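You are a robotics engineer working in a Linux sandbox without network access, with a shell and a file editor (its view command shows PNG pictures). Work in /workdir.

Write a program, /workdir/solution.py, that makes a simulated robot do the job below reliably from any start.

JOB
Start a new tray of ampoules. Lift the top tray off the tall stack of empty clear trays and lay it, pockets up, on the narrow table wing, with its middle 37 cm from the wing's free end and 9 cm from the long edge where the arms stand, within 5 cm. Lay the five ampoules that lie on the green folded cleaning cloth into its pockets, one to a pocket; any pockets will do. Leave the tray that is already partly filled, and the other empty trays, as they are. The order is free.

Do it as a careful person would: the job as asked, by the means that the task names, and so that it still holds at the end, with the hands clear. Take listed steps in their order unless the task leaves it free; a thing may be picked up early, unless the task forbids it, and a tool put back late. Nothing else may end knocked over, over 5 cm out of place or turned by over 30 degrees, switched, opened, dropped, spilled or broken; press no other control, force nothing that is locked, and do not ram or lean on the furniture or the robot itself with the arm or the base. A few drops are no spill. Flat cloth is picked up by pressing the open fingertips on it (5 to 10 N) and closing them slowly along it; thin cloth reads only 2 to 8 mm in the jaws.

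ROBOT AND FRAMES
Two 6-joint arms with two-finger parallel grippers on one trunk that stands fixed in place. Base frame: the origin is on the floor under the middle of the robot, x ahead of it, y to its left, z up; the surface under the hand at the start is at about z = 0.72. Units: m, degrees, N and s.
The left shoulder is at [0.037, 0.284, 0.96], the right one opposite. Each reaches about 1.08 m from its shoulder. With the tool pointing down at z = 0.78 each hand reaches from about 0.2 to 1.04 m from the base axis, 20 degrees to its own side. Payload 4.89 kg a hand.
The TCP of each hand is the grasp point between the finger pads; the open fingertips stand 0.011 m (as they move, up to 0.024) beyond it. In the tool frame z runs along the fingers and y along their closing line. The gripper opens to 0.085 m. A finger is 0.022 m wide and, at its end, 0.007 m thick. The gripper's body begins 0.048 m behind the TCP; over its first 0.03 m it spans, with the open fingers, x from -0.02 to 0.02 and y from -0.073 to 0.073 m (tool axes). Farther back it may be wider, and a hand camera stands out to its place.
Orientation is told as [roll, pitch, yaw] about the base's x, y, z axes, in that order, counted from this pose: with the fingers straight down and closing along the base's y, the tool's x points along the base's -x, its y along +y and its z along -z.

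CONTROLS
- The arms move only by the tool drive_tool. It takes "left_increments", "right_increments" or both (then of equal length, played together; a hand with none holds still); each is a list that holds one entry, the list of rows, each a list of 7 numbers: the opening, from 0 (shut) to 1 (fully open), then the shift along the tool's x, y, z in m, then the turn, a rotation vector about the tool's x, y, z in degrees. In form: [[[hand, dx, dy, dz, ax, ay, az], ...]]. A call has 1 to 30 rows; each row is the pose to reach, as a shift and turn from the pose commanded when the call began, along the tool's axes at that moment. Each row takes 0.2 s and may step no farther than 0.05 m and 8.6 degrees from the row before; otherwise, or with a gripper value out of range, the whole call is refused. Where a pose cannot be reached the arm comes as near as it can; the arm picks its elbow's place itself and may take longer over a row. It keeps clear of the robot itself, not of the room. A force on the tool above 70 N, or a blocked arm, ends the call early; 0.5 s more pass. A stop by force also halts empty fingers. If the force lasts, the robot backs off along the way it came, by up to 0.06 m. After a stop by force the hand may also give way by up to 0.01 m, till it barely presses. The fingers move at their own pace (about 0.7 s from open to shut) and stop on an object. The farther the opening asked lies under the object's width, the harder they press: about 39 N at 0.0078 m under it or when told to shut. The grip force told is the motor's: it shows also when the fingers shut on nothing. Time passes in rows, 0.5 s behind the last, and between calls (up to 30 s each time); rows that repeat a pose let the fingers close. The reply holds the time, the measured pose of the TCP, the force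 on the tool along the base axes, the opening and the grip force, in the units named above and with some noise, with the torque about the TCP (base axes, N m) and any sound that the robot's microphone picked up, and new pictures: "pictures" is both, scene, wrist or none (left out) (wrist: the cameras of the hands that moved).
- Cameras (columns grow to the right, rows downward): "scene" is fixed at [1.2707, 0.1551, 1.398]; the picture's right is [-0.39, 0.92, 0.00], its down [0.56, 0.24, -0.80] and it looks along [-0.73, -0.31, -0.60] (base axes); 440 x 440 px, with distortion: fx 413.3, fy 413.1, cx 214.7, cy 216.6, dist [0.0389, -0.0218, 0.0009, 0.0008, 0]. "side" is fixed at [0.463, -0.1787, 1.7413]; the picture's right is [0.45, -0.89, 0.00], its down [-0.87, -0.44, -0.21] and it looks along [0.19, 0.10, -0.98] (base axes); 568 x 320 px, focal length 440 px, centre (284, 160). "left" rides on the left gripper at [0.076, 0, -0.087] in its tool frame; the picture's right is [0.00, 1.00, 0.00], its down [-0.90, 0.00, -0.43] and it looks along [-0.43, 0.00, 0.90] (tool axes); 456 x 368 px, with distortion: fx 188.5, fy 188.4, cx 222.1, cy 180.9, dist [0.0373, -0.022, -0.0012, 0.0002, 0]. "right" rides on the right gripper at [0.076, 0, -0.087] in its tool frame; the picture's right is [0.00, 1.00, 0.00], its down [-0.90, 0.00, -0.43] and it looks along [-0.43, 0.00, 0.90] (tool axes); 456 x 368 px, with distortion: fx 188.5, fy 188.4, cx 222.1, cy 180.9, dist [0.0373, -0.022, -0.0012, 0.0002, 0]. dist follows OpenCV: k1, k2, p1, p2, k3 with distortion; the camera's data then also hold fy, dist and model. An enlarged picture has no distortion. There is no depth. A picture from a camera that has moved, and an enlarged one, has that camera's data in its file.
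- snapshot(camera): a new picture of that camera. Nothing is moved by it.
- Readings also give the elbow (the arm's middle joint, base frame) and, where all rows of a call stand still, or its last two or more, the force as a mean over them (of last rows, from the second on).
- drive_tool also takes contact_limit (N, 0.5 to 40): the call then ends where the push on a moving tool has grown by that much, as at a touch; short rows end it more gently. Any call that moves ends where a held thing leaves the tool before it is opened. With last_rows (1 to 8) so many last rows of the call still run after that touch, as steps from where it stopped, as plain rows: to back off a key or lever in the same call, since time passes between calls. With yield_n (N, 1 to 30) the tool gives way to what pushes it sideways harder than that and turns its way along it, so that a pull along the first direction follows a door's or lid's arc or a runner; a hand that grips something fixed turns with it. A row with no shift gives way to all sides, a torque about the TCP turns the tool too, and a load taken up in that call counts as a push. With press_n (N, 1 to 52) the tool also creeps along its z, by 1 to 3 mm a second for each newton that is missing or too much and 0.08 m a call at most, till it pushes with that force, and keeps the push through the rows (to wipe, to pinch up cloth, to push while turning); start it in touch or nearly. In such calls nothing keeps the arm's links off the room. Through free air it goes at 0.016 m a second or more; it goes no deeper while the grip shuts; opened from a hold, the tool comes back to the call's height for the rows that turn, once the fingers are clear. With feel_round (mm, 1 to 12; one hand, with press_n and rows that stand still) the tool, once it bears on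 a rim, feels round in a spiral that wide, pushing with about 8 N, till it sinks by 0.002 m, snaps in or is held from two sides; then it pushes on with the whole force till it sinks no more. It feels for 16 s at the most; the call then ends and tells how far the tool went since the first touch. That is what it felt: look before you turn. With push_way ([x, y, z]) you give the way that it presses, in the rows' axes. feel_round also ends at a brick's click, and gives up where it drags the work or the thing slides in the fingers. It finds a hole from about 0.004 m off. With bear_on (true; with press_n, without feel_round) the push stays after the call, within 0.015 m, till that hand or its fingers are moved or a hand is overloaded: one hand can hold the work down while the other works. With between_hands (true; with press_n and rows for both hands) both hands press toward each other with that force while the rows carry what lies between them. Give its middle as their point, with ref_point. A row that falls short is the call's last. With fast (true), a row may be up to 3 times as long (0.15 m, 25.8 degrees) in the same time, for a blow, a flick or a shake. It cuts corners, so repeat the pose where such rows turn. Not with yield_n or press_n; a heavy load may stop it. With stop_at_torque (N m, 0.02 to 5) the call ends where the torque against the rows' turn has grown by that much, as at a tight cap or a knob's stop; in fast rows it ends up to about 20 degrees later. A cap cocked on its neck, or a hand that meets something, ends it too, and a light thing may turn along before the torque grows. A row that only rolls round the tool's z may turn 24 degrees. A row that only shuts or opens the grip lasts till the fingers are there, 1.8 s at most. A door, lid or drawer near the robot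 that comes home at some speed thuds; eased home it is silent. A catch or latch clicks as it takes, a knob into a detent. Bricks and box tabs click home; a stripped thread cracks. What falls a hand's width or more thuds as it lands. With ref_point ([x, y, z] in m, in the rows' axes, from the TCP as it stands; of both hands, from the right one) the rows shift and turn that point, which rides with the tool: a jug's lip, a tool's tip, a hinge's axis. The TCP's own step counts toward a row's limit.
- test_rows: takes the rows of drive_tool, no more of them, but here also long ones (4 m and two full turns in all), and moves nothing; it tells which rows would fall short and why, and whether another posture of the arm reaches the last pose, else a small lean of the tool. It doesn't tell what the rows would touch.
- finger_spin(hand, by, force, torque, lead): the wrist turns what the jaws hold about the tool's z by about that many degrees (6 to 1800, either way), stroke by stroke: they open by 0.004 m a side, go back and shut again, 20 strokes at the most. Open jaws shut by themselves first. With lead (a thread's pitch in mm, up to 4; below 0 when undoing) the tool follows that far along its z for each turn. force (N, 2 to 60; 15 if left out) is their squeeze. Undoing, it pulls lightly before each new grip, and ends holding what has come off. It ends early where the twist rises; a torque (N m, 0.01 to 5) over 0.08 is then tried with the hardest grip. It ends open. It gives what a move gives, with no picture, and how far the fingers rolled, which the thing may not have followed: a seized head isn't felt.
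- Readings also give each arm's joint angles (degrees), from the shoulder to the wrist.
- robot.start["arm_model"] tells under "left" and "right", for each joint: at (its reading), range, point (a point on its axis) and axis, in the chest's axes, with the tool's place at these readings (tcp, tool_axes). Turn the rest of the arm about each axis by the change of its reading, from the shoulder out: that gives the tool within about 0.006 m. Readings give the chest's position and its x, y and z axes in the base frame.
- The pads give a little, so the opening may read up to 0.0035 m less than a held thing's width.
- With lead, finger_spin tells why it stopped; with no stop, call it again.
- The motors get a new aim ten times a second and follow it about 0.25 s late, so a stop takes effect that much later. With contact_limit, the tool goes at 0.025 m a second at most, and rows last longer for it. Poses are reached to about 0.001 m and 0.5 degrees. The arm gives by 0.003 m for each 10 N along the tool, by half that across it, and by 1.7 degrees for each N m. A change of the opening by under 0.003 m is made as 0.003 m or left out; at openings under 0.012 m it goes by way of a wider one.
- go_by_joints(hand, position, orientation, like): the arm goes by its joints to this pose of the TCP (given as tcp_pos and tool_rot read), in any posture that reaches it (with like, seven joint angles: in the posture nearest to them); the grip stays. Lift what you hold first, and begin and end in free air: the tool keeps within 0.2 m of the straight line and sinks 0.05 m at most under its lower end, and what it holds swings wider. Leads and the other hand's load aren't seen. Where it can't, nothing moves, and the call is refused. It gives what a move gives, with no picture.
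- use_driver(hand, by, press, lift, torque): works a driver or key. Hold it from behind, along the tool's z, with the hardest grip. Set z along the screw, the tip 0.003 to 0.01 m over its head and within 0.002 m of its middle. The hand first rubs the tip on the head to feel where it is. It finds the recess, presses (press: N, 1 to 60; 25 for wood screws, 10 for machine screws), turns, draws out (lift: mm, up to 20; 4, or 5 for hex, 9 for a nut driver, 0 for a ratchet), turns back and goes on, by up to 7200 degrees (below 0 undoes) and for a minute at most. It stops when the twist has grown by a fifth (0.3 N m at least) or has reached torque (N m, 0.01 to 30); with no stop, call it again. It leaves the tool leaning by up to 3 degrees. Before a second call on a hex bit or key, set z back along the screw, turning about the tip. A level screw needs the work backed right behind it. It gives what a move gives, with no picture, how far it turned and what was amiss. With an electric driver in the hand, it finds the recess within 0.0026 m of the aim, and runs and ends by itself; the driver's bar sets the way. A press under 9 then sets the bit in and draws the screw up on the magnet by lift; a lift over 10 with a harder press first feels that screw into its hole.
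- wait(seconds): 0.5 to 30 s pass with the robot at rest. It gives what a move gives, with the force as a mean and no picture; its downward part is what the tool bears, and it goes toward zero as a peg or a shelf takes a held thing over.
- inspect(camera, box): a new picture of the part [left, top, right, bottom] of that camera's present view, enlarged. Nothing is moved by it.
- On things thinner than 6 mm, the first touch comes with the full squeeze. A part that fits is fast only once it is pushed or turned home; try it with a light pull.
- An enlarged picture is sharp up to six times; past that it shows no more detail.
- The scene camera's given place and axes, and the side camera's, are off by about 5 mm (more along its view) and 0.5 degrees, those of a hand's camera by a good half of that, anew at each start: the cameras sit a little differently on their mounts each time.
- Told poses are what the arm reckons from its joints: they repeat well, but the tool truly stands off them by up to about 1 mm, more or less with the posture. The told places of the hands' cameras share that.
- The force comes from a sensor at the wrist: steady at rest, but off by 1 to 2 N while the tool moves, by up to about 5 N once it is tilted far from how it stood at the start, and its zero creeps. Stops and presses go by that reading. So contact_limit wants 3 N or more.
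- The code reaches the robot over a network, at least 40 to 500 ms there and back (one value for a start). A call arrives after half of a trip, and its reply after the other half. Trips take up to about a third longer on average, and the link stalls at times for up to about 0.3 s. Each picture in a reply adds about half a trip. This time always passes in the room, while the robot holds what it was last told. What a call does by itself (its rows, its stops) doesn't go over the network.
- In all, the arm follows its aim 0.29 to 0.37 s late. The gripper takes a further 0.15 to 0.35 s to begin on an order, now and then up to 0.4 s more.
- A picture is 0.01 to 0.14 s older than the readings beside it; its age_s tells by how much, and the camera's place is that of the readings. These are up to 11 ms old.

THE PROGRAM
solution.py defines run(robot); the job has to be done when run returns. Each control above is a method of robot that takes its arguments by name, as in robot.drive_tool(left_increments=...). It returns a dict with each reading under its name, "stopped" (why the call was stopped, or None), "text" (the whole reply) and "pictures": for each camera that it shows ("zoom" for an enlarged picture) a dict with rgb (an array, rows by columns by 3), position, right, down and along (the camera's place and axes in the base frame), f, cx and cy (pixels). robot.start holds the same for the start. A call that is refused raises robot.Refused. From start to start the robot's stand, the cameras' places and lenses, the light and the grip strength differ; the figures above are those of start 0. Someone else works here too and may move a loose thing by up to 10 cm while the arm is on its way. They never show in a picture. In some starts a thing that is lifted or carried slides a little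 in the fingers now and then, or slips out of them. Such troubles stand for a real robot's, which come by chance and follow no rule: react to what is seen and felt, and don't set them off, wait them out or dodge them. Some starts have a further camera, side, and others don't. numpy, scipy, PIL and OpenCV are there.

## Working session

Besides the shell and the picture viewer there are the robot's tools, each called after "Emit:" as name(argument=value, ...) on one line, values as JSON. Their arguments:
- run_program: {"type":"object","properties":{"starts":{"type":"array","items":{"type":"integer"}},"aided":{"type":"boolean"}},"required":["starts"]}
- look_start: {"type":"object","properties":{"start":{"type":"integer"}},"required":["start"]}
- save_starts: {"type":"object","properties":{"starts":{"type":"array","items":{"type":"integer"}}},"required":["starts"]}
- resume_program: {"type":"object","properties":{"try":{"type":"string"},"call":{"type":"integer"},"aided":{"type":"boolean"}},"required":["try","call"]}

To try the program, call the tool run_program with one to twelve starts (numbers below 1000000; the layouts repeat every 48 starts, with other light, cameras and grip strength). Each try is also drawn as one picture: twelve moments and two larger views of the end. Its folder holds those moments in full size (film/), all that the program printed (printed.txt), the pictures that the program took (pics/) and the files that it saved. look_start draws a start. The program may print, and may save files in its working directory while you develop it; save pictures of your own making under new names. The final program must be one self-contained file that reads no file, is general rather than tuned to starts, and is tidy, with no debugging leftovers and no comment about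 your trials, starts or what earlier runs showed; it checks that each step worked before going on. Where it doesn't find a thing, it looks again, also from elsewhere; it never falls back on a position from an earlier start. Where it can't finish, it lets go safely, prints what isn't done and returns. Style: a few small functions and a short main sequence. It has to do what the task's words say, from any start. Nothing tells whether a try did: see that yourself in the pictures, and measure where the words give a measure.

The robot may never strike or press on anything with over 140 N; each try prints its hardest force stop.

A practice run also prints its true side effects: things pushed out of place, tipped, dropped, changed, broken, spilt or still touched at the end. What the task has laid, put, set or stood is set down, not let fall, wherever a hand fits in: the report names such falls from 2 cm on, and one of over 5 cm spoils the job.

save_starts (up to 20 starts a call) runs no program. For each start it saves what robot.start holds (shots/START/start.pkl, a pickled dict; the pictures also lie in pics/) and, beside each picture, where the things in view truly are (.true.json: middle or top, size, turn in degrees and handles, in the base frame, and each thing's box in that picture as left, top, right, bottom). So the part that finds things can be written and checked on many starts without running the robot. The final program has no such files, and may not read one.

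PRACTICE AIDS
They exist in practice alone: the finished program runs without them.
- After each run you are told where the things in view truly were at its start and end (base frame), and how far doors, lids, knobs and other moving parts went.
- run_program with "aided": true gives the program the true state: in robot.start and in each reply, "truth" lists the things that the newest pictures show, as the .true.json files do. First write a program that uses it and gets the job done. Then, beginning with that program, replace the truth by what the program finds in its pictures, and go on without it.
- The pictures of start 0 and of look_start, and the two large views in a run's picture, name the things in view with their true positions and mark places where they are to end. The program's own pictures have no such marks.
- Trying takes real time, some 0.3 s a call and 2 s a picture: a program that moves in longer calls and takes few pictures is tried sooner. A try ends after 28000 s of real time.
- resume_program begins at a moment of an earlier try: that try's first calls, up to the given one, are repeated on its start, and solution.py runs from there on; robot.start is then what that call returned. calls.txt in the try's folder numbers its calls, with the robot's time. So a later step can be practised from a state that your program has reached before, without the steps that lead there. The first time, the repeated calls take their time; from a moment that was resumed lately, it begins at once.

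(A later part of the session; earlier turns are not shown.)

Emit:
run_program(starts=[212,313,414,515,616,717,818,919,1020,1121,1222,1323])

```text
start 212: the program ran to its end; ended at 238 s after 144 calls; force stops 0; side effects: none; picture: runs/030_start212/film.png
truly, at the start (base frame, m): empty ampoule tray middle [0.806, -0.079, 0.771], turned -88.0 degrees; narrow table wing top [0.69, -0.03, 0.72], turned -90.0 degrees; ampoule middle [0.636, 0.095, 0.745], turned -90.0 degrees; empty ampoule tray top [0.806, -0.079, 0.768], turned -88.0 degrees; ampoule middle [0.636, 0.14, 0.745], turned -90.0 degrees; ampoule middle [0.636, 0.185, 0.745], turned -90.0 degrees; ampoule middle [0.636, 0.23, 0.745], turned -90.0 degrees; ampoule middle [0.696, 0.16, 0.745], turned -90.0 degrees; folded cleaning cloth middle [0.63, 0.16, 0.73], turned -90.0 degrees; long carton flap middle [0.646, -0.378, 0.798], turned to 204.1 degrees (shut 0.0, open 170.0); ampoule middle [0.675, -0.154, 0.726], turned -87.0 degrees; ampoule middle [0.674, -0.141, 0.726], turned -87.0 degrees; ampoule middle [0.673, -0.128, 0.726], turned -87.0 degrees; ampoule middle [0.673, -0.115, 0.726], turned -87.0 degrees; begun ampoule tray middle [0.674, -0.148, 0.723], turned -87.0 degrees; ampoule middle [0.672, -0.102, 0.726], turned -87.0 degrees
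truly, at the end (base frame, m): empty ampoule tray middle [0.588, -0.072, 0.723], turned -88.0 degrees; narrow table wing top [0.69, -0.03, 0.72], turned -90.0 degrees; ampoule middle [0.59, -0.13, 0.726], turned -87.0 degrees; empty ampoule tray top [0.588, -0.072, 0.721], turned -88.0 degrees; ampoule middle [0.589, -0.104, 0.726], turned -88.0 degrees; ampoule middle [0.587, -0.052, 0.726], turned -87.0 degrees; ampoule middle [0.586, -0.026, 0.726], turned -88.0 degrees; ampoule middle [0.588, -0.078, 0.726], turned -88.0 degrees; short carton flap middle [0.513, -0.559, 0.824], turned to 3.9 degrees (shut 0.0, open 170.0); ampoule middle [0.539, -0.49, 0.769], turned -29.0 degrees; ampoule middle [0.558, -0.482, 0.776], turned -54.0 degrees; ampoule middle [0.567, -0.45, 0.774], turned 80.0 degrees; ampoule middle [0.558, -0.503, 0.773], turned 87.0 degrees; ampoule middle [0.604, -0.467, 0.779], turned 79.0 degrees; ampoule middle [0.568, -0.485, 0.769], turned -53.0 degrees; ampoule middle [0.553, -0.525, 0.769], turned 84.0 degrees
truly, parts that move: long carton flap turns from 0 (shut) to 170 (open) degrees: 204.1 at the start, 204.1 to 204.1 on the way, 204.1 at the end; short carton flap turns from 0 (shut) to 170 (open) degrees: 3.9 at the start, 3.9 to 3.9 on the way, 3.9 at the end; carton side panel turns from 86 (shut) to 0 (open) degrees: 0.9 at the start, 0.9 to 0.9 on the way, 0.9 at the end; carton front panel turns from 86 (shut) to 0 (open) degrees: 0.9 at the start, 0.9 to 0.9 on the way, 0.9 at the end; carton end flap turns from 0 (shut) to 92 (open) degrees: 0 at the start, 0 to 0 on the way, 0 at the end; carton end flap turns from 0 (shut) to 92 (open) degrees: 0 at the start, 0 to 0 on the way, 0 at the end; carton end flap turns from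 0 (shut) to 92 (open) degrees: 0 at the start, 0 to 0 on the way, 0 at the end
Done: the new tray lies at its place with five ampoules in its pockets.
t 237.6 trays 1 amps 5 nudges 0 slips 0

start 313: the program ran to its end; ended at 224 s after 144 calls; force stops 0; side effects: none; picture: runs/030_start313/film.png
truly, at the start (base frame, m): empty ampoule tray middle [0.906, -0.079, 0.771], turned -88.0 degrees; narrow table wing top [0.79, -0.03, 0.72], turned -90.0 degrees; ampoule middle [0.736, 0.095, 0.745], turned -90.0 degrees; empty ampoule tray top [0.906, -0.079, 0.768], turned -88.0 degrees; ampoule middle [0.736, 0.14, 0.745], turned -90.0 degrees; ampoule middle [0.736, 0.185, 0.745], turned -90.0 degrees; ampoule middle [0.736, 0.23, 0.745], turned -90.0 degrees; ampoule middle [0.796, 0.16, 0.745], turned -90.0 degrees; long carton flap middle [0.746, -0.378, 0.798], turned to 204.1 degrees (shut 0.0, open 170.0); ampoule middle [0.775, -0.154, 0.726], turned -87.0 degrees; ampoule middle [0.774, -0.141, 0.726], turned -87.0 degrees; ampoule middle [0.773, -0.128, 0.726], turned -87.0 degrees; begun ampoule tray middle [0.774, -0.148, 0.723], turned -87.0 degrees; ampoule middle [0.773, -0.115, 0.726], turned -87.0 degrees; ampoule middle [0.772, -0.102, 0.726], turned -87.0 degrees; folded cleaning cloth middle [0.73, 0.16, 0.73], turned -90.0 degrees
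truly, at the end (base frame, m): empty ampoule tray middle [0.678, -0.07, 0.723], turned -89.0 degrees; narrow table wing top [0.79, -0.03, 0.72], turned -90.0 degrees; ampoule middle [0.679, -0.128, 0.726], turned -88.0 degrees; empty ampoule tray top [0.678, -0.07, 0.721], turned -89.0 degrees; ampoule middle [0.678, -0.102, 0.726], turned -88.0 degrees; ampoule middle [0.677, -0.05, 0.726], turned -89.0 degrees; ampoule middle [0.676, -0.024, 0.726], turned -89.0 degrees; ampoule middle [0.678, -0.076, 0.726], turned -89.0 degrees; short carton flap middle [0.613, -0.559, 0.824], turned to 3.9 degrees (shut 0.0, open 170.0); ampoule middle [0.639, -0.49, 0.769], turned -29.0 degrees; ampoule middle [0.622, -0.56, 0.769], turned -37.0 degrees; ampoule middle [0.658, -0.482, 0.776], turned -54.0 degrees; ampoule middle [0.658, -0.503, 0.773], turned 87.0 degrees; ampoule middle [0.647, -0.535, 0.769], turned -104.0 degrees; ampoule middle [0.653, -0.525, 0.769], turned 84.0 degrees; ampoule middle [0.629, -0.59, 0.769], turned 121.0 degrees
truly, parts that move: long carton flap turns from 0 (shut) to 170 (open) degrees: 204.1 at the start, 204.1 to 204.1 on the way, 204.1 at the end; short carton flap turns from 0 (shut) to 170 (open) degrees: 3.9 at the start, 3.9 to 3.9 on the way, 3.9 at the end; carton side panel turns from 86 (shut) to 0 (open) degrees: 0.9 at the start, 0.9 to 0.9 on the way, 0.9 at the end; carton front panel turns from 86 (shut) to 0 (open) degrees: 0.9 at the start, 0.9 to 0.9 on the way, 0.9 at the end; carton end flap turns from 0 (shut) to 92 (open) degrees: 0 at the start, 0 to 0 on the way, 0 at the end; carton end flap turns from 0 (shut) to 92 (open) degrees: 0 at the start, 0 to 0 on the way, 0 at the end; carton side panel turns from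 86 (shut) to 0 (open) degrees: 0.9 at the start, 0.9 to 0.9 on the way, 0.9 at the end; carton side panel turns from 86 (shut) to 0 (open) degrees: 0.9 at the start, 0.9 to 0.9 on the way, 0.9 at the end
Done: the new tray lies at its place with five ampoules in its pockets.
t 224.0 trays 1 amps 5 nudges 0 slips 0

start 414: the program ran to its end; ended at 248 s after 154 calls; force stops 0; side effects: none; picture: runs/030_start414/film.png
truly, at the start (base frame, m): empty ampoule tray middle [0.906, -0.079, 0.771], turned -88.0 degrees; narrow table wing top [0.79, -0.03, 0.72], turned -90.0 degrees; ampoule middle [0.736, 0.095, 0.745], turned -90.0 degrees; empty ampoule tray top [0.906, -0.079, 0.768], turned -88.0 degrees; ampoule middle [0.736, 0.14, 0.745], turned -90.0 degrees; ampoule middle [0.736, 0.185, 0.745], turned -90.0 degrees; ampoule middle [0.736, 0.23, 0.745], turned -90.0 degrees; ampoule middle [0.796, 0.16, 0.745], turned -90.0 degrees; long carton flap middle [0.746, -0.378, 0.798], turned to 204.1 degrees (shut 0.0, open 170.0); ampoule middle [0.775, -0.154, 0.726], turned -87.0 degrees; ampoule middle [0.774, -0.141, 0.726], turned -87.0 degrees; ampoule middle [0.773, -0.128, 0.726], turned -87.0 degrees; begun ampoule tray middle [0.774, -0.148, 0.723], turned -87.0 degrees; ampoule middle [0.773, -0.115, 0.726], turned -87.0 degrees; ampoule middle [0.772, -0.102, 0.726], turned -87.0 degrees; ampoule middle [0.771, -0.089, 0.726], turned -87.0 degrees
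truly, at the end (base frame, m): empty ampoule tray middle [0.689, -0.072, 0.723], turned -88.0 degrees; narrow table wing top [0.79, -0.03, 0.72], turned -90.0 degrees; ampoule middle [0.69, -0.13, 0.726], turned -88.0 degrees; empty ampoule tray top [0.689, -0.072, 0.721], turned -88.0 degrees; ampoule middle [0.691, -0.104, 0.726], turned -89.0 degrees; ampoule middle [0.688, -0.052, 0.726], turned -88.0 degrees; ampoule middle [0.687, -0.026, 0.726], turned -89.0 degrees; ampoule middle [0.688, -0.078, 0.726], turned -88.0 degrees; short carton flap middle [0.613, -0.559, 0.824], turned to 3.9 degrees (shut 0.0, open 170.0); ampoule middle [0.658, -0.482, 0.776], turned -54.0 degrees; ampoule middle [0.658, -0.503, 0.773], turned 87.0 degrees; ampoule middle [0.682, -0.516, 0.769], turned -94.0 degrees; ampoule middle [0.681, -0.518, 0.78], turned -113.0 degrees; ampoule middle [0.704, -0.467, 0.779], turned 79.0 degrees; ampoule middle [0.671, -0.562, 0.778], turned -66.0 degrees; ampoule middle [0.67, -0.551, 0.775], turned -67.0 degrees
truly, parts that move: long carton flap turns from 0 (shut) to 170 (open) degrees: 204.1 at the start, 204.1 to 204.1 on the way, 204.1 at the end; short carton flap turns from 0 (shut) to 170 (open) degrees: 3.9 at the start, 3.9 to 3.9 on the way, 3.9 at the end; carton side panel turns from 86 (shut) to 0 (open) degrees: 0.9 at the start, 0.9 to 0.9 on the way, 0.9 at the end; carton front panel turns from 86 (shut) to 0 (open) degrees: 0.9 at the start, 0.9 to 0.9 on the way, 0.9 at the end; carton end flap turns from 0 (shut) to 92 (open) degrees: 0 at the start, 0 to 0 on the way, 0 at the end; carton end flap turns from 0 (shut) to 92 (open) degrees: 0 at the start, 0 to 0 on the way, 0 at the end; carton side panel turns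 from 86 (shut) to 0 (open) degrees: 0.9 at the start, 0.9 to 0.9 on the way, 0.9 at the end; carton side panel turns from 86 (shut) to 0 (open) degrees: 0.9 at the start, 0.9 to 0.9 on the way, 0.9 at the end
Done: the new tray lies at its place with five ampoules in its pockets.
t 247.4 trays 1 amps 5 nudges 1 slips 0

start 515: the program ran to its end; ended at 247 s after 144 calls; force stops 0; side effects: none; picture: runs/030_start515/film.png
truly, at the start (base frame, m): empty ampoule tray middle [0.906, -0.129, 0.771], turned -88.0 degrees; narrow table wing top [0.79, -0.08, 0.72], turned -90.0 degrees; ampoule middle [0.736, 0.045, 0.745], turned -90.0 degrees; empty ampoule tray top [0.906, -0.129, 0.768], turned -88.0 degrees; ampoule middle [0.736, 0.09, 0.745], turned -90.0 degrees; ampoule middle [0.736, 0.135, 0.745], turned -90.0 degrees; ampoule middle [0.736, 0.18, 0.745], turned -90.0 degrees; ampoule middle [0.796, 0.11, 0.745], turned -90.0 degrees; ampoule middle [0.775, -0.204, 0.726], turned -87.0 degrees; ampoule middle [0.774, -0.191, 0.726], turned -87.0 degrees; ampoule middle [0.773, -0.178, 0.726], turned -87.0 degrees; begun ampoule tray middle [0.774, -0.198, 0.723], turned -87.0 degrees; ampoule middle [0.773, -0.165, 0.726], turned -87.0 degrees; ampoule middle [0.772, -0.152, 0.726], turned -87.0 degrees; long carton flap middle [0.746, -0.428, 0.798], turned to 204.1 degrees (shut 0.0, open 170.0); ampoule middle [0.771, -0.139, 0.726], turned -87.0 degrees
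truly, at the end (base frame, m): empty ampoule tray middle [0.683, -0.119, 0.723], turned -89.0 degrees; narrow table wing top [0.79, -0.08, 0.72], turned -90.0 degrees; ampoule middle [0.683, -0.178, 0.726], turned -90.0 degrees; empty ampoule tray top [0.683, -0.119, 0.721], turned -89.0 degrees; ampoule middle [0.683, -0.152, 0.726], turned -89.0 degrees; ampoule middle [0.682, -0.1, 0.726], turned -90.0 degrees; ampoule middle [0.682, -0.074, 0.726], turned -88.0 degrees; ampoule middle [0.683, -0.126, 0.726], turned -89.0 degrees; short carton flap middle [0.613, -0.609, 0.824], turned to 3.9 degrees (shut 0.0, open 170.0); ampoule middle [0.658, -0.553, 0.773], turned 87.0 degrees; ampoule middle [0.653, -0.575, 0.769], turned 84.0 degrees; ampoule middle [0.647, -0.585, 0.769], turned -104.0 degrees; ampoule middle [0.682, -0.566, 0.769], turned -94.0 degrees; ampoule middle [0.681, -0.568, 0.78], turned -113.0 degrees; ampoule middle [0.696, -0.574, 0.78], turned -21.0 degrees; ampoule middle [0.671, -0.612, 0.778], turned -66.0 degrees
truly, parts that move: long carton flap turns from 0 (shut) to 170 (open) degrees: 204.1 at the start, 204.1 to 204.1 on the way, 204.1 at the end; short carton flap turns from 0 (shut) to 170 (open) degrees: 3.9 at the start, 3.9 to 3.9 on the way, 3.9 at the end; carton side panel turns from 86 (shut) to 0 (open) degrees: 0.9 at the start, 0.9 to 0.9 on the way, 0.9 at the end; carton front panel turns from 86 (shut) to 0 (open) degrees: 0.9 at the start, 0.9 to 0.9 on the way, 0.9 at the end; carton end flap turns from 0 (shut) to 92 (open) degrees: 0 at the start, 0 to 0 on the way, 0 at the end; carton end flap turns from 0 (shut) to 92 (open) degrees: 0 at the start, 0 to 0 on the way, 0 at the end; carton end flap turns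 from 0 (shut) to 92 (open) degrees: 0 at the start, 0 to 0 on the way, 0 at the end
Done: the new tray lies at its place with five ampoules in its pockets.
t 247.0 trays 1 amps 5 nudges 0 slips 0

start 616: the program ran to its end; ended at 240 s after 144 calls; force stops 0; side effects: none; picture: runs/030_start616/film.png
truly, at the start (base frame, m): empty ampoule tray middle [0.856, -0.129, 0.771], turned -88.0 degrees; narrow table wing top [0.74, -0.08, 0.72], turned -90.0 degrees; ampoule middle [0.686, 0.045, 0.745], turned -90.0 degrees; empty ampoule tray top [0.856, -0.129, 0.768], turned -88.0 degrees; ampoule middle [0.686, 0.09, 0.745], turned -90.0 degrees; ampoule middle [0.686, 0.135, 0.745], turned -90.0 degrees; ampoule middle [0.686, 0.18, 0.745], turned -90.0 degrees; ampoule middle [0.746, 0.11, 0.745], turned -90.0 degrees; long carton flap middle [0.696, -0.428, 0.798], turned to 204.1 degrees (shut 0.0, open 170.0); empty ampoule tray middle [0.789, -0.302, 0.73], turned -179.0 degrees; ampoule middle [0.725, -0.204, 0.726], turned -87.0 degrees; empty ampoule tray middle [0.79, -0.302, 0.723], turned -178.0 degrees; ampoule middle [0.724, -0.191, 0.726], turned -87.0 degrees; begun ampoule tray middle [0.724, -0.198, 0.723], turned -87.0 degrees; ampoule middle [0.723, -0.178, 0.726], turned -87.0 degrees; ampoule middle [0.723, -0.165, 0.726], turned -87.0 degrees
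truly, at the end (base frame, m): empty ampoule tray middle [0.628, -0.119, 0.723], turned -89.0 degrees; narrow table wing top [0.74, -0.08, 0.72], turned -90.0 degrees; ampoule middle [0.63, -0.178, 0.726], turned -89.0 degrees; empty ampoule tray top [0.628, -0.119, 0.721], turned -89.0 degrees; ampoule middle [0.629, -0.152, 0.726], turned -90.0 degrees; ampoule middle [0.628, -0.1, 0.726], turned -89.0 degrees; ampoule middle [0.627, -0.074, 0.726], turned -89.0 degrees; ampoule middle [0.628, -0.126, 0.726], turned -90.0 degrees; short carton flap middle [0.563, -0.609, 0.824], turned to 3.9 degrees (shut 0.0, open 170.0); ampoule middle [0.572, -0.61, 0.769], turned -37.0 degrees; long carton flap middle [0.696, -0.428, 0.798], turned to 204.1 degrees (shut 0.0, open 170.0); ampoule middle [0.631, -0.568, 0.78], turned -113.0 degrees; ampoule middle [0.646, -0.574, 0.78], turned -21.0 degrees; ampoule middle [0.672, -0.528, 0.778], turned 106.0 degrees; ampoule middle [0.621, -0.612, 0.778], turned -66.0 degrees; ampoule middle [0.62, -0.601, 0.775], turned -67.0 degrees
truly, parts that move: long carton flap turns from 0 (shut) to 170 (open) degrees: 204.1 at the start, 204.1 to 204.1 on the way, 204.1 at the end; short carton flap turns from 0 (shut) to 170 (open) degrees: 3.9 at the start, 3.9 to 3.9 on the way, 3.9 at the end; carton side panel turns from 86 (shut) to 0 (open) degrees: 0.9 at the start, 0.9 to 0.9 on the way, 0.9 at the end; carton front panel turns from 86 (shut) to 0 (open) degrees: 0.9 at the start, 0.9 to 0.9 on the way, 0.9 at the end; carton end flap turns from 0 (shut) to 92 (open) degrees: 0 at the start, 0 to 0 on the way, 0 at the end; carton end flap turns from 0 (shut) to 92 (open) degrees: 0 at the start, 0 to 0 on the way, 0 at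 the end; carton side panel turns from 86 (shut) to 0 (open) degrees: 0.9 at the start, 0.9 to 0.9 on the way, 0.9 at the end; carton side panel turns from 86 (shut) to 0 (open) degrees: 0.9 at the start, 0.9 to 0.9 on the way, 0.9 at the end
Done: the new tray lies at its place with five ampoules in its pockets.
t 240.3 trays 1 amps 5 nudges 0 slips 0

start 717: the program ran to its end; ended at 233 s after 144 calls; force stops 0; side effects: none; picture: runs/030_start717/film.png
truly, at the start (base frame, m): empty ampoule tray middle [0.856, -0.129, 0.771], turned -88.0 degrees; narrow table wing top [0.74, -0.08, 0.72], turned -90.0 degrees; ampoule middle [0.686, 0.045, 0.745], turned -90.0 degrees; empty ampoule tray top [0.856, -0.129, 0.768], turned -88.0 degrees; ampoule middle [0.686, 0.09, 0.745], turned -90.0 degrees; ampoule middle [0.686, 0.135, 0.745], turned -90.0 degrees; ampoule middle [0.686, 0.18, 0.745], turned -90.0 degrees; ampoule middle [0.746, 0.11, 0.745], turned -90.0 degrees; long carton flap middle [0.696, -0.428, 0.798], turned to 204.1 degrees (shut 0.0, open 170.0); ampoule middle [0.725, -0.204, 0.726], turned -87.0 degrees; ampoule middle [0.724, -0.191, 0.726], turned -87.0 degrees; ampoule middle [0.723, -0.178, 0.726], turned -87.0 degrees; begun ampoule tray middle [0.724, -0.198, 0.723], turned -87.0 degrees; ampoule middle [0.723, -0.165, 0.726], turned -87.0 degrees; ampoule middle [0.722, -0.152, 0.726], turned -87.0 degrees; ampoule middle [0.721, -0.139, 0.726], turned -87.0 degrees
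truly, at the end (base frame, m): empty ampoule tray middle [0.627, -0.118, 0.723], turned -88.0 degrees; narrow table wing top [0.74, -0.08, 0.72], turned -90.0 degrees; ampoule middle [0.628, -0.176, 0.726], turned -88.0 degrees; empty ampoule tray top [0.627, -0.118, 0.721], turned -88.0 degrees; ampoule middle [0.628, -0.15, 0.726], turned -88.0 degrees; ampoule middle [0.627, -0.099, 0.726], turned -88.0 degrees; ampoule middle [0.625, -0.073, 0.726], turned -89.0 degrees; ampoule middle [0.627, -0.125, 0.726], turned -89.0 degrees; short carton flap middle [0.563, -0.609, 0.824], turned to 3.9 degrees (shut 0.0, open 170.0); ampoule middle [0.589, -0.54, 0.769], turned -29.0 degrees; ampoule middle [0.617, -0.5, 0.774], turned 80.0 degrees; ampoule middle [0.608, -0.532, 0.776], turned -54.0 degrees; ampoule middle [0.608, -0.553, 0.773], turned 87.0 degrees; ampoule middle [0.629, -0.493, 0.769], turned -90.0 degrees; ampoule middle [0.618, -0.535, 0.769], turned -53.0 degrees; ampoule middle [0.654, -0.517, 0.779], turned 79.0 degrees
truly, parts that move: long carton flap turns from 0 (shut) to 170 (open) degrees: 204.1 at the start, 204.1 to 204.1 on the way, 204.1 at the end; short carton flap turns from 0 (shut) to 170 (open) degrees: 3.9 at the start, 3.9 to 3.9 on the way, 3.9 at the end; carton side panel turns from 86 (shut) to 0 (open) degrees: 0.9 at the start, 0.9 to 0.9 on the way, 0.9 at the end; carton front panel turns from 86 (shut) to 0 (open) degrees: 0.9 at the start, 0.9 to 0.9 on the way, 0.9 at the end; carton end flap turns from 0 (shut) to 92 (open) degrees: 0 at the start, 0 to 0 on the way, 0 at the end
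Done: the new tray lies at its place with five ampoules in its pockets.
t 232.8 trays 1 amps 5 nudges 0 slips 0

start 818: the program ran to its end; ended at 229 s after 145 calls; force stops 0; side effects: none; picture: runs/030_start818/film.png
truly, at the start (base frame, m): empty ampoule tray middle [0.806, -0.079, 0.771], turned -88.0 degrees; narrow table wing top [0.69, -0.03, 0.72], turned -90.0 degrees; ampoule middle [0.636, 0.095, 0.745], turned -90.0 degrees; empty ampoule tray top [0.806, -0.079, 0.768], turned -88.0 degrees; ampoule middle [0.636, 0.14, 0.745], turned -90.0 degrees; ampoule middle [0.636, 0.185, 0.745], turned -90.0 degrees; ampoule middle [0.636, 0.23, 0.745], turned -90.0 degrees; ampoule middle [0.696, 0.16, 0.745], turned -90.0 degrees; long carton flap middle [0.646, -0.378, 0.798], turned to 204.1 degrees (shut 0.0, open 170.0); empty ampoule tray middle [0.739, -0.252, 0.73], turned -179.0 degrees; ampoule middle [0.675, -0.154, 0.726], turned -87.0 degrees; ampoule middle [0.674, -0.141, 0.726], turned -87.0 degrees; begun ampoule tray middle [0.674, -0.148, 0.723], turned -87.0 degrees; ampoule middle [0.673, -0.128, 0.726], turned -87.0 degrees; empty ampoule tray middle [0.74, -0.252, 0.723], turned -178.0 degrees; ampoule middle [0.673, -0.115, 0.726], turned -87.0 degrees
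truly, at the end (base frame, m): empty ampoule tray middle [0.582, -0.073, 0.723], turned -88.0 degrees; narrow table wing top [0.69, -0.03, 0.72], turned -90.0 degrees; ampoule middle [0.583, -0.131, 0.726], turned -88.0 degrees; empty ampoule tray top [0.582, -0.073, 0.721], turned -88.0 degrees; ampoule middle [0.582, -0.105, 0.726], turned -88.0 degrees; ampoule middle [0.581, -0.053, 0.726], turned -88.0 degrees; ampoule middle [0.58, -0.027, 0.726], turned -87.0 degrees; ampoule middle [0.581, -0.079, 0.726], turned -88.0 degrees; short carton flap middle [0.513, -0.559, 0.824], turned to 3.9 degrees (shut 0.0, open 170.0); ampoule middle [0.526, -0.47, 0.769], turned 163.0 degrees; ampoule middle [0.539, -0.49, 0.769], turned -29.0 degrees; ampoule middle [0.558, -0.482, 0.776], turned -54.0 degrees; ampoule middle [0.567, -0.45, 0.774], turned 80.0 degrees; ampoule middle [0.604, -0.467, 0.779], turned 79.0 degrees; ampoule middle [0.568, -0.485, 0.769], turned -53.0 degrees; ampoule middle [0.592, -0.458, 0.769], turned -86.0 degrees
truly, parts that move: long carton flap turns from 0 (shut) to 170 (open) degrees: 204.1 at the start, 204.1 to 204.1 on the way, 204.1 at the end; short carton flap turns from 0 (shut) to 170 (open) degrees: 3.9 at the start, 3.9 to 3.9 on the way, 3.9 at the end; carton side panel turns from 86 (shut) to 0 (open) degrees: 0.9 at the start, 0.9 to 0.9 on the way, 0.9 at the end; carton front panel turns from 86 (shut) to 0 (open) degrees: 0.9 at the start, 0.9 to 0.9 on the way, 0.9 at the end; carton end flap turns from 0 (shut) to 92 (open) degrees: 0 at the start, 0 to 0 on the way, 0 at the end; carton end flap turns from 0 (shut) to 92 (open) degrees: 0 at the start, 0 to 0 on the way, 0 at the end; carton side panel turns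 from 86 (shut) to 0 (open) degrees: 0.9 at the start, 0.9 to 0.9 on the way, 0.9 at the end; carton side panel turns from 86 (shut) to 0 (open) degrees: 0.9 at the start, 0.9 to 0.9 on the way, 0.9 at the end
Done: the new tray lies at its place with five ampoules in its pockets.
t 228.7 trays 1 amps 5 nudges 0 slips 0

start 919: the program ran to its end; ended at 226 s after 146 calls; force stops 0; side effects: none; picture: runs/030_start919/film.png
truly, at the start (base frame, m): empty ampoule tray middle [0.906, -0.079, 0.771], turned -88.0 degrees; narrow table wing top [0.79, -0.03, 0.72], turned -90.0 degrees; ampoule middle [0.736, 0.095, 0.745], turned -90.0 degrees; empty ampoule tray top [0.906, -0.079, 0.768], turned -88.0 degrees; ampoule middle [0.736, 0.14, 0.745], turned -90.0 degrees; ampoule middle [0.736, 0.185, 0.745], turned -90.0 degrees; ampoule middle [0.736, 0.23, 0.745], turned -90.0 degrees; ampoule middle [0.796, 0.16, 0.745], turned -90.0 degrees; long carton flap middle [0.746, -0.378, 0.798], turned to 204.1 degrees (shut 0.0, open 170.0); ampoule middle [0.704, -0.467, 0.779], turned 79.0 degrees; ampoule middle [0.779, -0.46, 0.779], turned -40.0 degrees; ampoule middle [0.718, -0.47, 0.772], turned 101.0 degrees; ampoule middle [0.745, -0.476, 0.776], turned 96.0 degrees; ampoule middle [0.722, -0.478, 0.778], turned 106.0 degrees; ampoule middle [0.794, -0.461, 0.781], turned 138.0 degrees; ampoule middle [0.668, -0.485, 0.769], turned -53.0 degrees
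truly, at the end (base frame, m): empty ampoule tray middle [0.688, -0.067, 0.723], turned -89.0 degrees; narrow table wing top [0.79, -0.03, 0.72], turned -90.0 degrees; ampoule middle [0.688, -0.125, 0.726], turned -89.0 degrees; empty ampoule tray top [0.688, -0.067, 0.721], turned -89.0 degrees; ampoule middle [0.688, -0.099, 0.726], turned -90.0 degrees; ampoule middle [0.687, -0.047, 0.726], turned -90.0 degrees; ampoule middle [0.687, -0.021, 0.726], turned -89.0 degrees; ampoule middle [0.687, -0.073, 0.726], turned -88.0 degrees; short carton flap middle [0.613, -0.559, 0.824], turned to 3.9 degrees (shut 0.0, open 170.0); ampoule middle [0.622, -0.56, 0.769], turned -37.0 degrees; ampoule middle [0.658, -0.503, 0.773], turned 87.0 degrees; ampoule middle [0.647, -0.535, 0.769], turned -104.0 degrees; ampoule middle [0.653, -0.525, 0.769], turned 84.0 degrees; ampoule middle [0.629, -0.59, 0.769], turned 121.0 degrees; ampoule middle [0.682, -0.516, 0.769], turned -94.0 degrees; ampoule middle [0.681, -0.518, 0.78], turned -113.0 degrees
truly, parts that move: long carton flap turns from 0 (shut) to 170 (open) degrees: 204.1 at the start, 204.1 to 204.1 on the way, 204.1 at the end; short carton flap turns from 0 (shut) to 170 (open) degrees: 3.9 at the start, 3.9 to 3.9 on the way, 3.9 at the end; carton end flap turns from 0 (shut) to 92 (open) degrees: 0 at the start, 0 to 0 on the way, 0 at the end; carton side panel turns from 86 (shut) to 0 (open) degrees: 0.9 at the start, 0.9 to 0.9 on the way, 0.9 at the end; carton front panel turns from 86 (shut) to 0 (open) degrees: 0.9 at the start, 0.9 to 0.9 on the way, 0.9 at the end; carton end flap turns from 0 (shut) to 92 (open) degrees: 0 at the start, 0 to 0 on the way, 0 at the end; carton end flap turns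 from 0 (shut) to 92 (open) degrees: 0 at the start, 0 to 0 on the way, 0 at the end; carton side panel turns from 86 (shut) to 0 (open) degrees: 0.9 at the start, 0.9 to 0.9 on the way, 0.9 at the end
Done: the new tray lies at its place with five ampoules in its pockets.
t 226.3 trays 1 amps 5 nudges 0 slips 0

start 1020: the program ran to its end; ended at 322 s after 169 calls; force stops 0; side effects: none; picture: runs/030_start1020/film.png
truly, at the start (base frame, m): empty ampoule tray middle [0.806, -0.179, 0.771], turned -88.0 degrees; narrow table wing top [0.69, -0.13, 0.72], turned -90.0 degrees; ampoule middle [0.636, -0.005, 0.745], turned -90.0 degrees; empty ampoule tray top [0.806, -0.179, 0.768], turned -88.0 degrees; ampoule middle [0.636, 0.04, 0.745], turned -90.0 degrees; ampoule middle [0.636, 0.085, 0.745], turned -90.0 degrees; ampoule middle [0.636, 0.13, 0.745], turned -90.0 degrees; ampoule middle [0.696, 0.06, 0.745], turned -90.0 degrees; empty ampoule tray middle [0.739, -0.352, 0.73], turned -179.0 degrees; empty ampoule tray middle [0.804, -0.179, 0.764], turned -88.0 degrees; ampoule middle [0.675, -0.254, 0.726], turned -87.0 degrees; empty ampoule tray middle [0.74, -0.352, 0.723], turned -178.0 degrees; ampoule middle [0.674, -0.241, 0.726], turned -87.0 degrees; begun ampoule tray middle [0.674, -0.248, 0.723], turned -87.0 degrees; long carton flap middle [0.646, -0.478, 0.798], turned to 204.1 degrees (shut 0.0, open 170.0); empty ampoule tray middle [0.804, -0.18, 0.757], turned -89.0 degrees
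truly, at the end (base frame, m): empty ampoule tray middle [0.585, -0.171, 0.723], turned -89.0 degrees; narrow table wing top [0.69, -0.13, 0.72], turned -90.0 degrees; ampoule middle [0.585, -0.23, 0.726], turned -89.0 degrees; empty ampoule tray top [0.585, -0.171, 0.721], turned -89.0 degrees; ampoule middle [0.585, -0.204, 0.726], turned -89.0 degrees; ampoule middle [0.585, -0.152, 0.726], turned -89.0 degrees; ampoule middle [0.584, -0.126, 0.726], turned -89.0 degrees; ampoule middle [0.585, -0.178, 0.726], turned -89.0 degrees; short carton flap middle [0.513, -0.659, 0.824], turned to 3.9 degrees (shut 0.0, open 170.0); long carton flap middle [0.646, -0.478, 0.798], turned to 204.1 degrees (shut 0.0, open 170.0); ampoule middle [0.604, -0.567, 0.779], turned 79.0 degrees; ampoule middle [0.558, -0.603, 0.773], turned 87.0 degrees; ampoule middle [0.618, -0.57, 0.772], turned 101.0 degrees; ampoule middle [0.622, -0.578, 0.778], turned 106.0 degrees; ampoule middle [0.641, -0.557, 0.779], turned -69.0 degrees; ampoule middle [0.582, -0.616, 0.769], turned -94.0 degrees
truly, parts that move: long carton flap turns from 0 (shut) to 170 (open) degrees: 204.1 at the start, 204.1 to 204.1 on the way, 204.1 at the end; short carton flap turns from 0 (shut) to 170 (open) degrees: 3.9 at the start, 3.9 to 3.9 on the way, 3.9 at the end; carton end flap turns from 0 (shut) to 92 (open) degrees: 0 at the start, 0 to 0 on the way, 0 at the end; carton side panel turns from 86 (shut) to 0 (open) degrees: 0.9 at the start, 0.9 to 0.9 on the way, 0.9 at the end; carton front panel turns from 86 (shut) to 0 (open) degrees: 0.9 at the start, 0.9 to 0.9 on the way, 0.9 at the end; carton end flap turns from 0 (shut) to 92 (open) degrees: 0 at the start, 0 to 0 on the way, 0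 at the end; carton end flap turns from 0 (shut) to 92 (open) degrees: 0 at the start, 0 to 0 on the way, 0 at the end; carton side panel turns from 86 (shut) to 0 (open) degrees: 0.9 at the start, 0.9 to 0.9 on the way, 0.9 at the end
Done: the new tray lies at its place with five ampoules in its pockets.
t 321.9 trays 2 amps 5 nudges 0 slips 0

start 1121: the program ran to its end; ended at 236 s after 144 calls; force stops 0; side effects: none; picture: runs/030_start1121/film.png
truly, at the start (base frame, m): empty ampoule tray middle [0.856, -0.129, 0.771], turned -88.0 degrees; narrow table wing top [0.74, -0.08, 0.72], turned -90.0 degrees; ampoule middle [0.686, 0.045, 0.745], turned -90.0 degrees; empty ampoule tray top [0.856, -0.129, 0.768], turned -88.0 degrees; ampoule middle [0.686, 0.09, 0.745], turned -90.0 degrees; ampoule middle [0.686, 0.135, 0.745], turned -90.0 degrees; ampoule middle [0.686, 0.18, 0.745], turned -90.0 degrees; ampoule middle [0.746, 0.11, 0.745], turned -90.0 degrees; long carton flap middle [0.696, -0.428, 0.798], turned to 204.1 degrees (shut 0.0, open 170.0); ampoule middle [0.725, -0.204, 0.726], turned -87.0 degrees; ampoule middle [0.724, -0.191, 0.726], turned -87.0 degrees; begun ampoule tray middle [0.724, -0.198, 0.723], turned -87.0 degrees; ampoule middle [0.723, -0.178, 0.726], turned -87.0 degrees; ampoule middle [0.723, -0.165, 0.726], turned -87.0 degrees; ampoule middle [0.722, -0.152, 0.726], turned -87.0 degrees; empty ampoule tray middle [0.789, -0.302, 0.73], turned -179.0 degrees
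truly, at the end (base frame, m): empty ampoule tray middle [0.64, -0.123, 0.723], turned -89.0 degrees; narrow table wing top [0.74, -0.08, 0.72], turned -90.0 degrees; ampoule middle [0.641, -0.182, 0.726], turned -89.0 degrees; empty ampoule tray top [0.64, -0.123, 0.721], turned -89.0 degrees; ampoule middle [0.641, -0.156, 0.726], turned -89.0 degrees; ampoule middle [0.64, -0.103, 0.726], turned -88.0 degrees; ampoule middle [0.639, -0.077, 0.726], turned -88.0 degrees; ampoule middle [0.64, -0.129, 0.726], turned -89.0 degrees; short carton flap middle [0.563, -0.609, 0.824], turned to 3.9 degrees (shut 0.0, open 170.0); ampoule middle [0.617, -0.5, 0.774], turned 80.0 degrees; ampoule middle [0.608, -0.532, 0.776], turned -54.0 degrees; ampoule middle [0.608, -0.553, 0.773], turned 87.0 degrees; ampoule middle [0.618, -0.535, 0.769], turned -53.0 degrees; ampoule middle [0.654, -0.517, 0.779], turned 79.0 degrees; ampoule middle [0.642, -0.508, 0.769], turned -86.0 degrees; ampoule middle [0.572, -0.61, 0.769], turned -37.0 degrees
truly, parts that move: long carton flap turns from 0 (shut) to 170 (open) degrees: 204.1 at the start, 204.1 to 204.1 on the way, 204.1 at the end; short carton flap turns from 0 (shut) to 170 (open) degrees: 3.9 at the start, 3.9 to 3.9 on the way, 3.9 at the end; carton side panel turns from 86 (shut) to 0 (open) degrees: 0.9 at the start, 0.9 to 0.9 on the way, 0.9 at the end; carton front panel turns from 86 (shut) to 0 (open) degrees: 0.9 at the start, 0.9 to 0.9 on the way, 0.9 at the end; carton end flap turns from 0 (shut) to 92 (open) degrees: 0 at the start, 0 to 0 on the way, 0 at the end; carton side panel turns from 86 (shut) to 0 (open) degrees: 0.9 at the start, 0.9 to 0.9 on the way, 0.9 at the end; carton side panel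 turns from 86 (shut) to 0 (open) degrees: 0.9 at the start, 0.9 to 0.9 on the way, 0.9 at the end
Done: the new tray lies at its place with five ampoules in its pockets.
t 235.8 trays 1 amps 5 nudges 0 slips 0

start 1222: the program ran to its end; ended at 235 s after 144 calls; force stops 0; side effects: none; picture: runs/030_start1222/film.png
truly, at the start (base frame, m): empty ampoule tray middle [0.806, -0.129, 0.771], turned -88.0 degrees; narrow table wing top [0.69, -0.08, 0.72], turned -90.0 degrees; ampoule middle [0.636, 0.045, 0.745], turned -90.0 degrees; empty ampoule tray top [0.806, -0.129, 0.768], turned -88.0 degrees; ampoule middle [0.636, 0.09, 0.745], turned -90.0 degrees; ampoule middle [0.636, 0.135, 0.745], turned -90.0 degrees; ampoule middle [0.636, 0.18, 0.745], turned -90.0 degrees; ampoule middle [0.696, 0.11, 0.745], turned -90.0 degrees; long carton flap middle [0.646, -0.428, 0.798], turned to 204.1 degrees (shut 0.0, open 170.0); ampoule middle [0.675, -0.204, 0.726], turned -87.0 degrees; ampoule middle [0.674, -0.191, 0.726], turned -87.0 degrees; ampoule middle [0.673, -0.178, 0.726], turned -87.0 degrees; begun ampoule tray middle [0.674, -0.198, 0.723], turned -87.0 degrees; ampoule middle [0.673, -0.165, 0.726], turned -87.0 degrees; ampoule middle [0.672, -0.152, 0.726], turned -87.0 degrees; ampoule middle [0.671, -0.139, 0.726], turned -87.0 degrees
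truly, at the end (base frame, m): empty ampoule tray middle [0.59, -0.118, 0.723], turned -89.0 degrees; narrow table wing top [0.69, -0.08, 0.72], turned -90.0 degrees; ampoule middle [0.59, -0.176, 0.726], turned -89.0 degrees; empty ampoule tray top [0.59, -0.118, 0.721], turned -89.0 degrees; ampoule middle [0.59, -0.151, 0.726], turned -89.0 degrees; ampoule middle [0.589, -0.098, 0.726], turned -88.0 degrees; ampoule middle [0.589, -0.073, 0.726], turned -88.0 degrees; ampoule middle [0.589, -0.125, 0.726], turned -89.0 degrees; short carton flap middle [0.513, -0.609, 0.824], turned to 3.9 degrees (shut 0.0, open 170.0); ampoule middle [0.558, -0.532, 0.776], turned -54.0 degrees; ampoule middle [0.539, -0.54, 0.769], turned -29.0 degrees; ampoule middle [0.604, -0.517, 0.779], turned 79.0 degrees; long carton flap middle [0.646, -0.428, 0.798], turned to 204.1 degrees (shut 0.0, open 170.0); ampoule middle [0.568, -0.535, 0.769], turned -53.0 degrees; ampoule middle [0.558, -0.553, 0.773], turned 87.0 degrees; ampoule middle [0.553, -0.575, 0.769], turned 84.0 degrees
truly, parts that move: long carton flap turns from 0 (shut) to 170 (open) degrees: 204.1 at the start, 204.1 to 204.1 on the way, 204.1 at the end; carton end flap turns from 0 (shut) to 92 (open) degrees: 0 at the start, 0 to 0 on the way, 0 at the end; short carton flap turns from 0 (shut) to 170 (open) degrees: 3.9 at the start, 3.9 to 3.9 on the way, 3.9 at the end; carton side panel turns from 86 (shut) to 0 (open) degrees: 0.9 at the start, 0.9 to 0.9 on the way, 0.9 at the end; carton front panel turns from 86 (shut) to 0 (open) degrees: 0.9 at the start, 0.9 to 0.9 on the way, 0.9 at the end; carton side panel turns from 86 (shut) to 0 (open) degrees: 0.9 at the start, 0.9 to 0.9 on the way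, 0.9 at the end; carton end flap turns from 0 (shut) to 92 (open) degrees: 0 at the start, 0 to 0 on the way, 0 at the end; carton end flap turns from 0 (shut) to 92 (open) degrees: 0 at the start, 0 to 0 on the way, 0 at the end
Done: the new tray lies at its place with five ampoules in its pockets.
t 235.3 trays 1 amps 5 nudges 0 slips 0

start 1323: the program ran to its end; ended at 226 s after 144 calls; force stops 0; side effects: none; picture: runs/030_start1323/film.png
truly, at the start (base frame, m): empty ampoule tray middle [0.906, -0.129, 0.771], turned -88.0 degrees; narrow table wing top [0.79, -0.08, 0.72], turned -90.0 degrees; ampoule middle [0.736, 0.045, 0.745], turned -90.0 degrees; empty ampoule tray top [0.906, -0.129, 0.768], turned -88.0 degrees; ampoule middle [0.736, 0.09, 0.745], turned -90.0 degrees; ampoule middle [0.736, 0.135, 0.745], turned -90.0 degrees; ampoule middle [0.736, 0.18, 0.745], turned -90.0 degrees; ampoule middle [0.796, 0.11, 0.745], turned -90.0 degrees; long carton flap middle [0.746, -0.428, 0.798], turned to 204.1 degrees (shut 0.0, open 170.0); ampoule middle [0.667, -0.5, 0.774], turned 80.0 degrees; ampoule middle [0.626, -0.52, 0.769], turned 163.0 degrees; ampoule middle [0.679, -0.493, 0.769], turned -90.0 degrees; ampoule middle [0.692, -0.508, 0.769], turned -86.0 degrees; ampoule middle [0.775, -0.204, 0.726], turned -87.0 degrees; ampoule middle [0.658, -0.532, 0.776], turned -54.0 degrees; ampoule middle [0.704, -0.517, 0.779], turned 79.0 degrees
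truly, at the end (base frame, m): empty ampoule tray middle [0.686, -0.115, 0.723], turned -90.0 degrees; narrow table wing top [0.79, -0.08, 0.72], turned -90.0 degrees; ampoule middle [0.686, -0.173, 0.726], turned -91.0 degrees; empty ampoule tray top [0.686, -0.115, 0.721], turned -90.0 degrees; ampoule middle [0.686, -0.147, 0.726], turned -89.0 degrees; ampoule middle [0.686, -0.095, 0.726], turned -90.0 degrees; ampoule middle [0.686, -0.069, 0.726], turned -90.0 degrees; ampoule middle [0.685, -0.121, 0.726], turned -89.0 degrees; short carton flap middle [0.613, -0.609, 0.824], turned to 3.9 degrees (shut 0.0, open 170.0); ampoule middle [0.626, -0.52, 0.769], turned 163.0 degrees; ampoule middle [0.639, -0.54, 0.769], turned -29.0 degrees; ampoule middle [0.658, -0.532, 0.776], turned -54.0 degrees; ampoule middle [0.667, -0.5, 0.774], turned 80.0 degrees; ampoule middle [0.658, -0.553, 0.773], turned 87.0 degrees; ampoule middle [0.622, -0.61, 0.769], turned -37.0 degrees; ampoule middle [0.668, -0.535, 0.769], turned -53.0 degrees
truly, parts that move: long carton flap turns from 0 (shut) to 170 (open) degrees: 204.1 at the start, 204.1 to 204.1 on the way, 204.1 at the end; short carton flap turns from 0 (shut) to 170 (open) degrees: 3.9 at the start, 3.9 to 3.9 on the way, 3.9 at the end; carton side panel turns from 86 (shut) to 0 (open) degrees: 0.9 at the start, 0.9 to 0.9 on the way, 0.9 at the end; carton front panel turns from 86 (shut) to 0 (open) degrees: 0.9 at the start, 0.9 to 0.9 on the way, 0.9 at the end; carton end flap turns from 0 (shut) to 92 (open) degrees: 0 at the start, 0 to 0 on the way, 0 at the end; carton end flap turns from 0 (shut) to 92 (open) degrees: 0 at the start, 0 to 0 on the way, 0 at the end; carton side panel turns from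 86 (shut) to 0 (open) degrees: 0.9 at the start, 0.9 to 0.9 on the way, 0.9 at the end; carton side panel turns from 86 (shut) to 0 (open) degrees: 0.9 at the start, 0.9 to 0.9 on the way, 0.9 at the end
Done: the new tray lies at its place with five ampoules in its pockets.
t 226.1 trays 1 amps 5 nudges 0 slips 0
```

```bash
cd /workdir; grep -E "move_tray|find_tray ->|look_at_tray|STOP|SOUND|tray_grip|look_into_tray -> \[None| r .*open 54" runs/030_start1020/log.txt | head -24 | cut -c1-170; echo; cd dev; python3 al.py 030_start414 | grep -v STOP | tail -12 | cut -c1-120; grep -h -E "best_fit|find_wing|V[0-3]$" ../runs/030_start818/log.txt | head -6 | cut -c1-120;  grep -h -E "find_wing|V[0-4]$" ../runs/030_start919/log.txt | head -6| cut -c1-120
```

```text
  25.6 #14 look_at_tray -> [<805.0 -178.1 773.9|-0.2 -3.7 2.3>, [V4, V5]]
  25.6 #14 tray_grip -> <0.0 0.0 14.0|0.0 0.0 -90.0>
  25.6 #14 move_tray [right, site, <805.0 -178.1 773.9|-0.2 -3.7 2.3>, <0.0 0.0 14.0|0.0 0.0 -90.0>]
  35.9 #18   r 2 rows open 54 -> [ 804.3 -178.4  787.7] [3.6, -0.4, -87.6] w 60.1 gf 20.9 F [-0.3, 0.0, 0.6]  
  37.2 #19   r 2 rows open 54 -> [ 804.2 -178.4  800.1] [3.6, -0.4, -87.6] w 60.1 gf 20.1 F [-0.3, -0.4, 0.0]  
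  40.9 #20   r 14 rows open 54 -> [ 590.2 -169.5  750.2] [0.1, -0.2, -90.2] w 60.1 gf 19.8 F [-0.6, -0.5, 0.4]  
  43.0 #21   r 6 rows open 54 -> [ 590.5 -169.6  740.9] [0.1, -0.2, -90.2] w 60.1 gf 20.7 F [-0.1, -0.4, 1.0] lim STOP stopped in row 6 (right hand): the force on the too
  44.3 #22   r 2 rows open 54 -> [ 590.4 -169.7  741.9] [0.1, -0.2, -90.2] w 60.1 gf 20.2 F [0.3, 0.2, 0.2]  
  47.7 #24 move_tray -> <590.4 -169.7 740.0|-0.2 -0.1 -0.2>
  51.4 #28 look_at_tray -> [<590.4 -169.1 726.2|-0.3 -0.1 -0.2>, [V6, V7]]
  51.4 #28 find_tray -> [<590.4 -169.1 726.2|-0.3 -0.1 -0.2>, [V6, V7]]
  64.8 #33 look_into_tray -> [None, []]
  75.7 #38 look_at_tray -> [<576.5 -98.2 725.2|-1.6 0.6 -0.4>, [V10, V11]]
  75.7 #38 find_tray -> [<576.5 -98.2 725.2|-1.6 0.6 -0.4>, [V10, V11]]
  75.7 #38 tray_grip -> <0.0 0.0 14.0|0.0 0.0 -90.0>
  75.7 #38 move_tray [right, site, <576.5 -98.2 725.2|-1.6 0.6 -0.4>, <0.0 0.0 14.0|0.0 0.0 -90.0>]
  98.5 #42   r 2 rows open 54 -> [577.3 -97.9 739.3] [-0.6, -1.7, -90.3] w 60.1 gf 19.9 F [-0.1, -0.4, 0.1]  
  99.8 #43   r 2 rows open 54 -> [576.9 -98.1 750.8] [-0.6, -1.7, -90.3] w 60.1 gf 20.0 F [-0.7, -0.3, -0.5]  
 101.7 #44   r 5 rows open 54 -> [ 590.5 -170.3  750.2] [-0.3, -0.5, -90.3] w 60.1 gf 20.4 F [-0.5, 0.3, 0.6]  
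 104.1 #45   r 6 rows open 54 -> [ 590.5 -170.3  740. ] [-0.4, -0.3, -90.3] w 60.1 gf 20.0 F [-0.5, -0.8, 0.8] lim STOP stopped in row 6 (right hand): the force on the to
 105.4 #46   r 2 rows open 54 -> [ 590.6 -170.4  740.8] [0.0, -0.2, -90.4] w 60.1 gf 20.1 F [-0.1, -0.5, 0.1]  
 108.8 #48 move_tray -> <590.6 -170.4 740.0|-0.2 0.0 -0.4>
 112.6 #52 look_at_tray -> [<590.1 -170.1 726.3|-0.3 -0.0 -0.2>, [V12, V13]]
 112.6 #52 find_tray -> [<590.1 -170.1 726.3|-0.3 -0.0 -0.2>, [V12, V13]]

  67.0 #40 m   move (43.4 166.6 18.6 p0.3 y-0) -58.50] V12
  90.1 #56 l V15 TRAY [693.0, -72.0, 726.0, -1.0] [-58]
  98.2 #62 m   move (41.4 212.3 18.3 p0.2 y0) -32.50] V18
 126.0 #78 l V21 TRAY [692.0, -72.0, 726.0, -1.0] [-58] (-2.0 -31.7 1.8 p10.7 y-0)
 126.0 #78 n   nudge (-2.0 -31.7 1.8 p10.7 y-0)
 144.0 #87 l V23 TRAY [692.0, -72.0, 726.0, -1.0] [-58] [-33]
 152.4 #93 m   move (100.7 233.2 18.1 p0.8 y1) -6.50] V26
 175.7 #109  V29 TRAY [690.0, -72.0, 726.0, 0.0] [-58] [-33] [-6]
 184.4 #115    move (47.2 256.2 18.9 p0.5 y-0) 19.50] V32
 208.0 #131  V35 TRAY [690.0, -72.0, 726.0, 0.0] [-58] [-33] [-6] [20]
 216.7 #137    move (49.4 302.3 19.1 p-3.1 y3) 45.50] V38
 240.7 #153  V41 TRAY [688.0, -72.0, 726.0, 2.0] [-58] [-33] [-6] [19] [45]
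   4.9 #3 V0
   4.9 #3 find_wing -> <500.0 296.0 720.0|0.0 0.0 0.0>
   8.0 #5 V1
  15.5 #8 V2
  18.2 #10 V3
  23.2 #14 best_fit -> [<805.3 -79.6 775.0|0.2 -3.6 2.1>, 1.00]
   4.8 #3 V0
   6.7 #5 V1
   6.7 #5 find_wing -> <604.0 304.0 720.0|0.0 0.0 0.0>
  10.1 #7 V2
  17.9 #10 V3
  20.6 #12 V4
```

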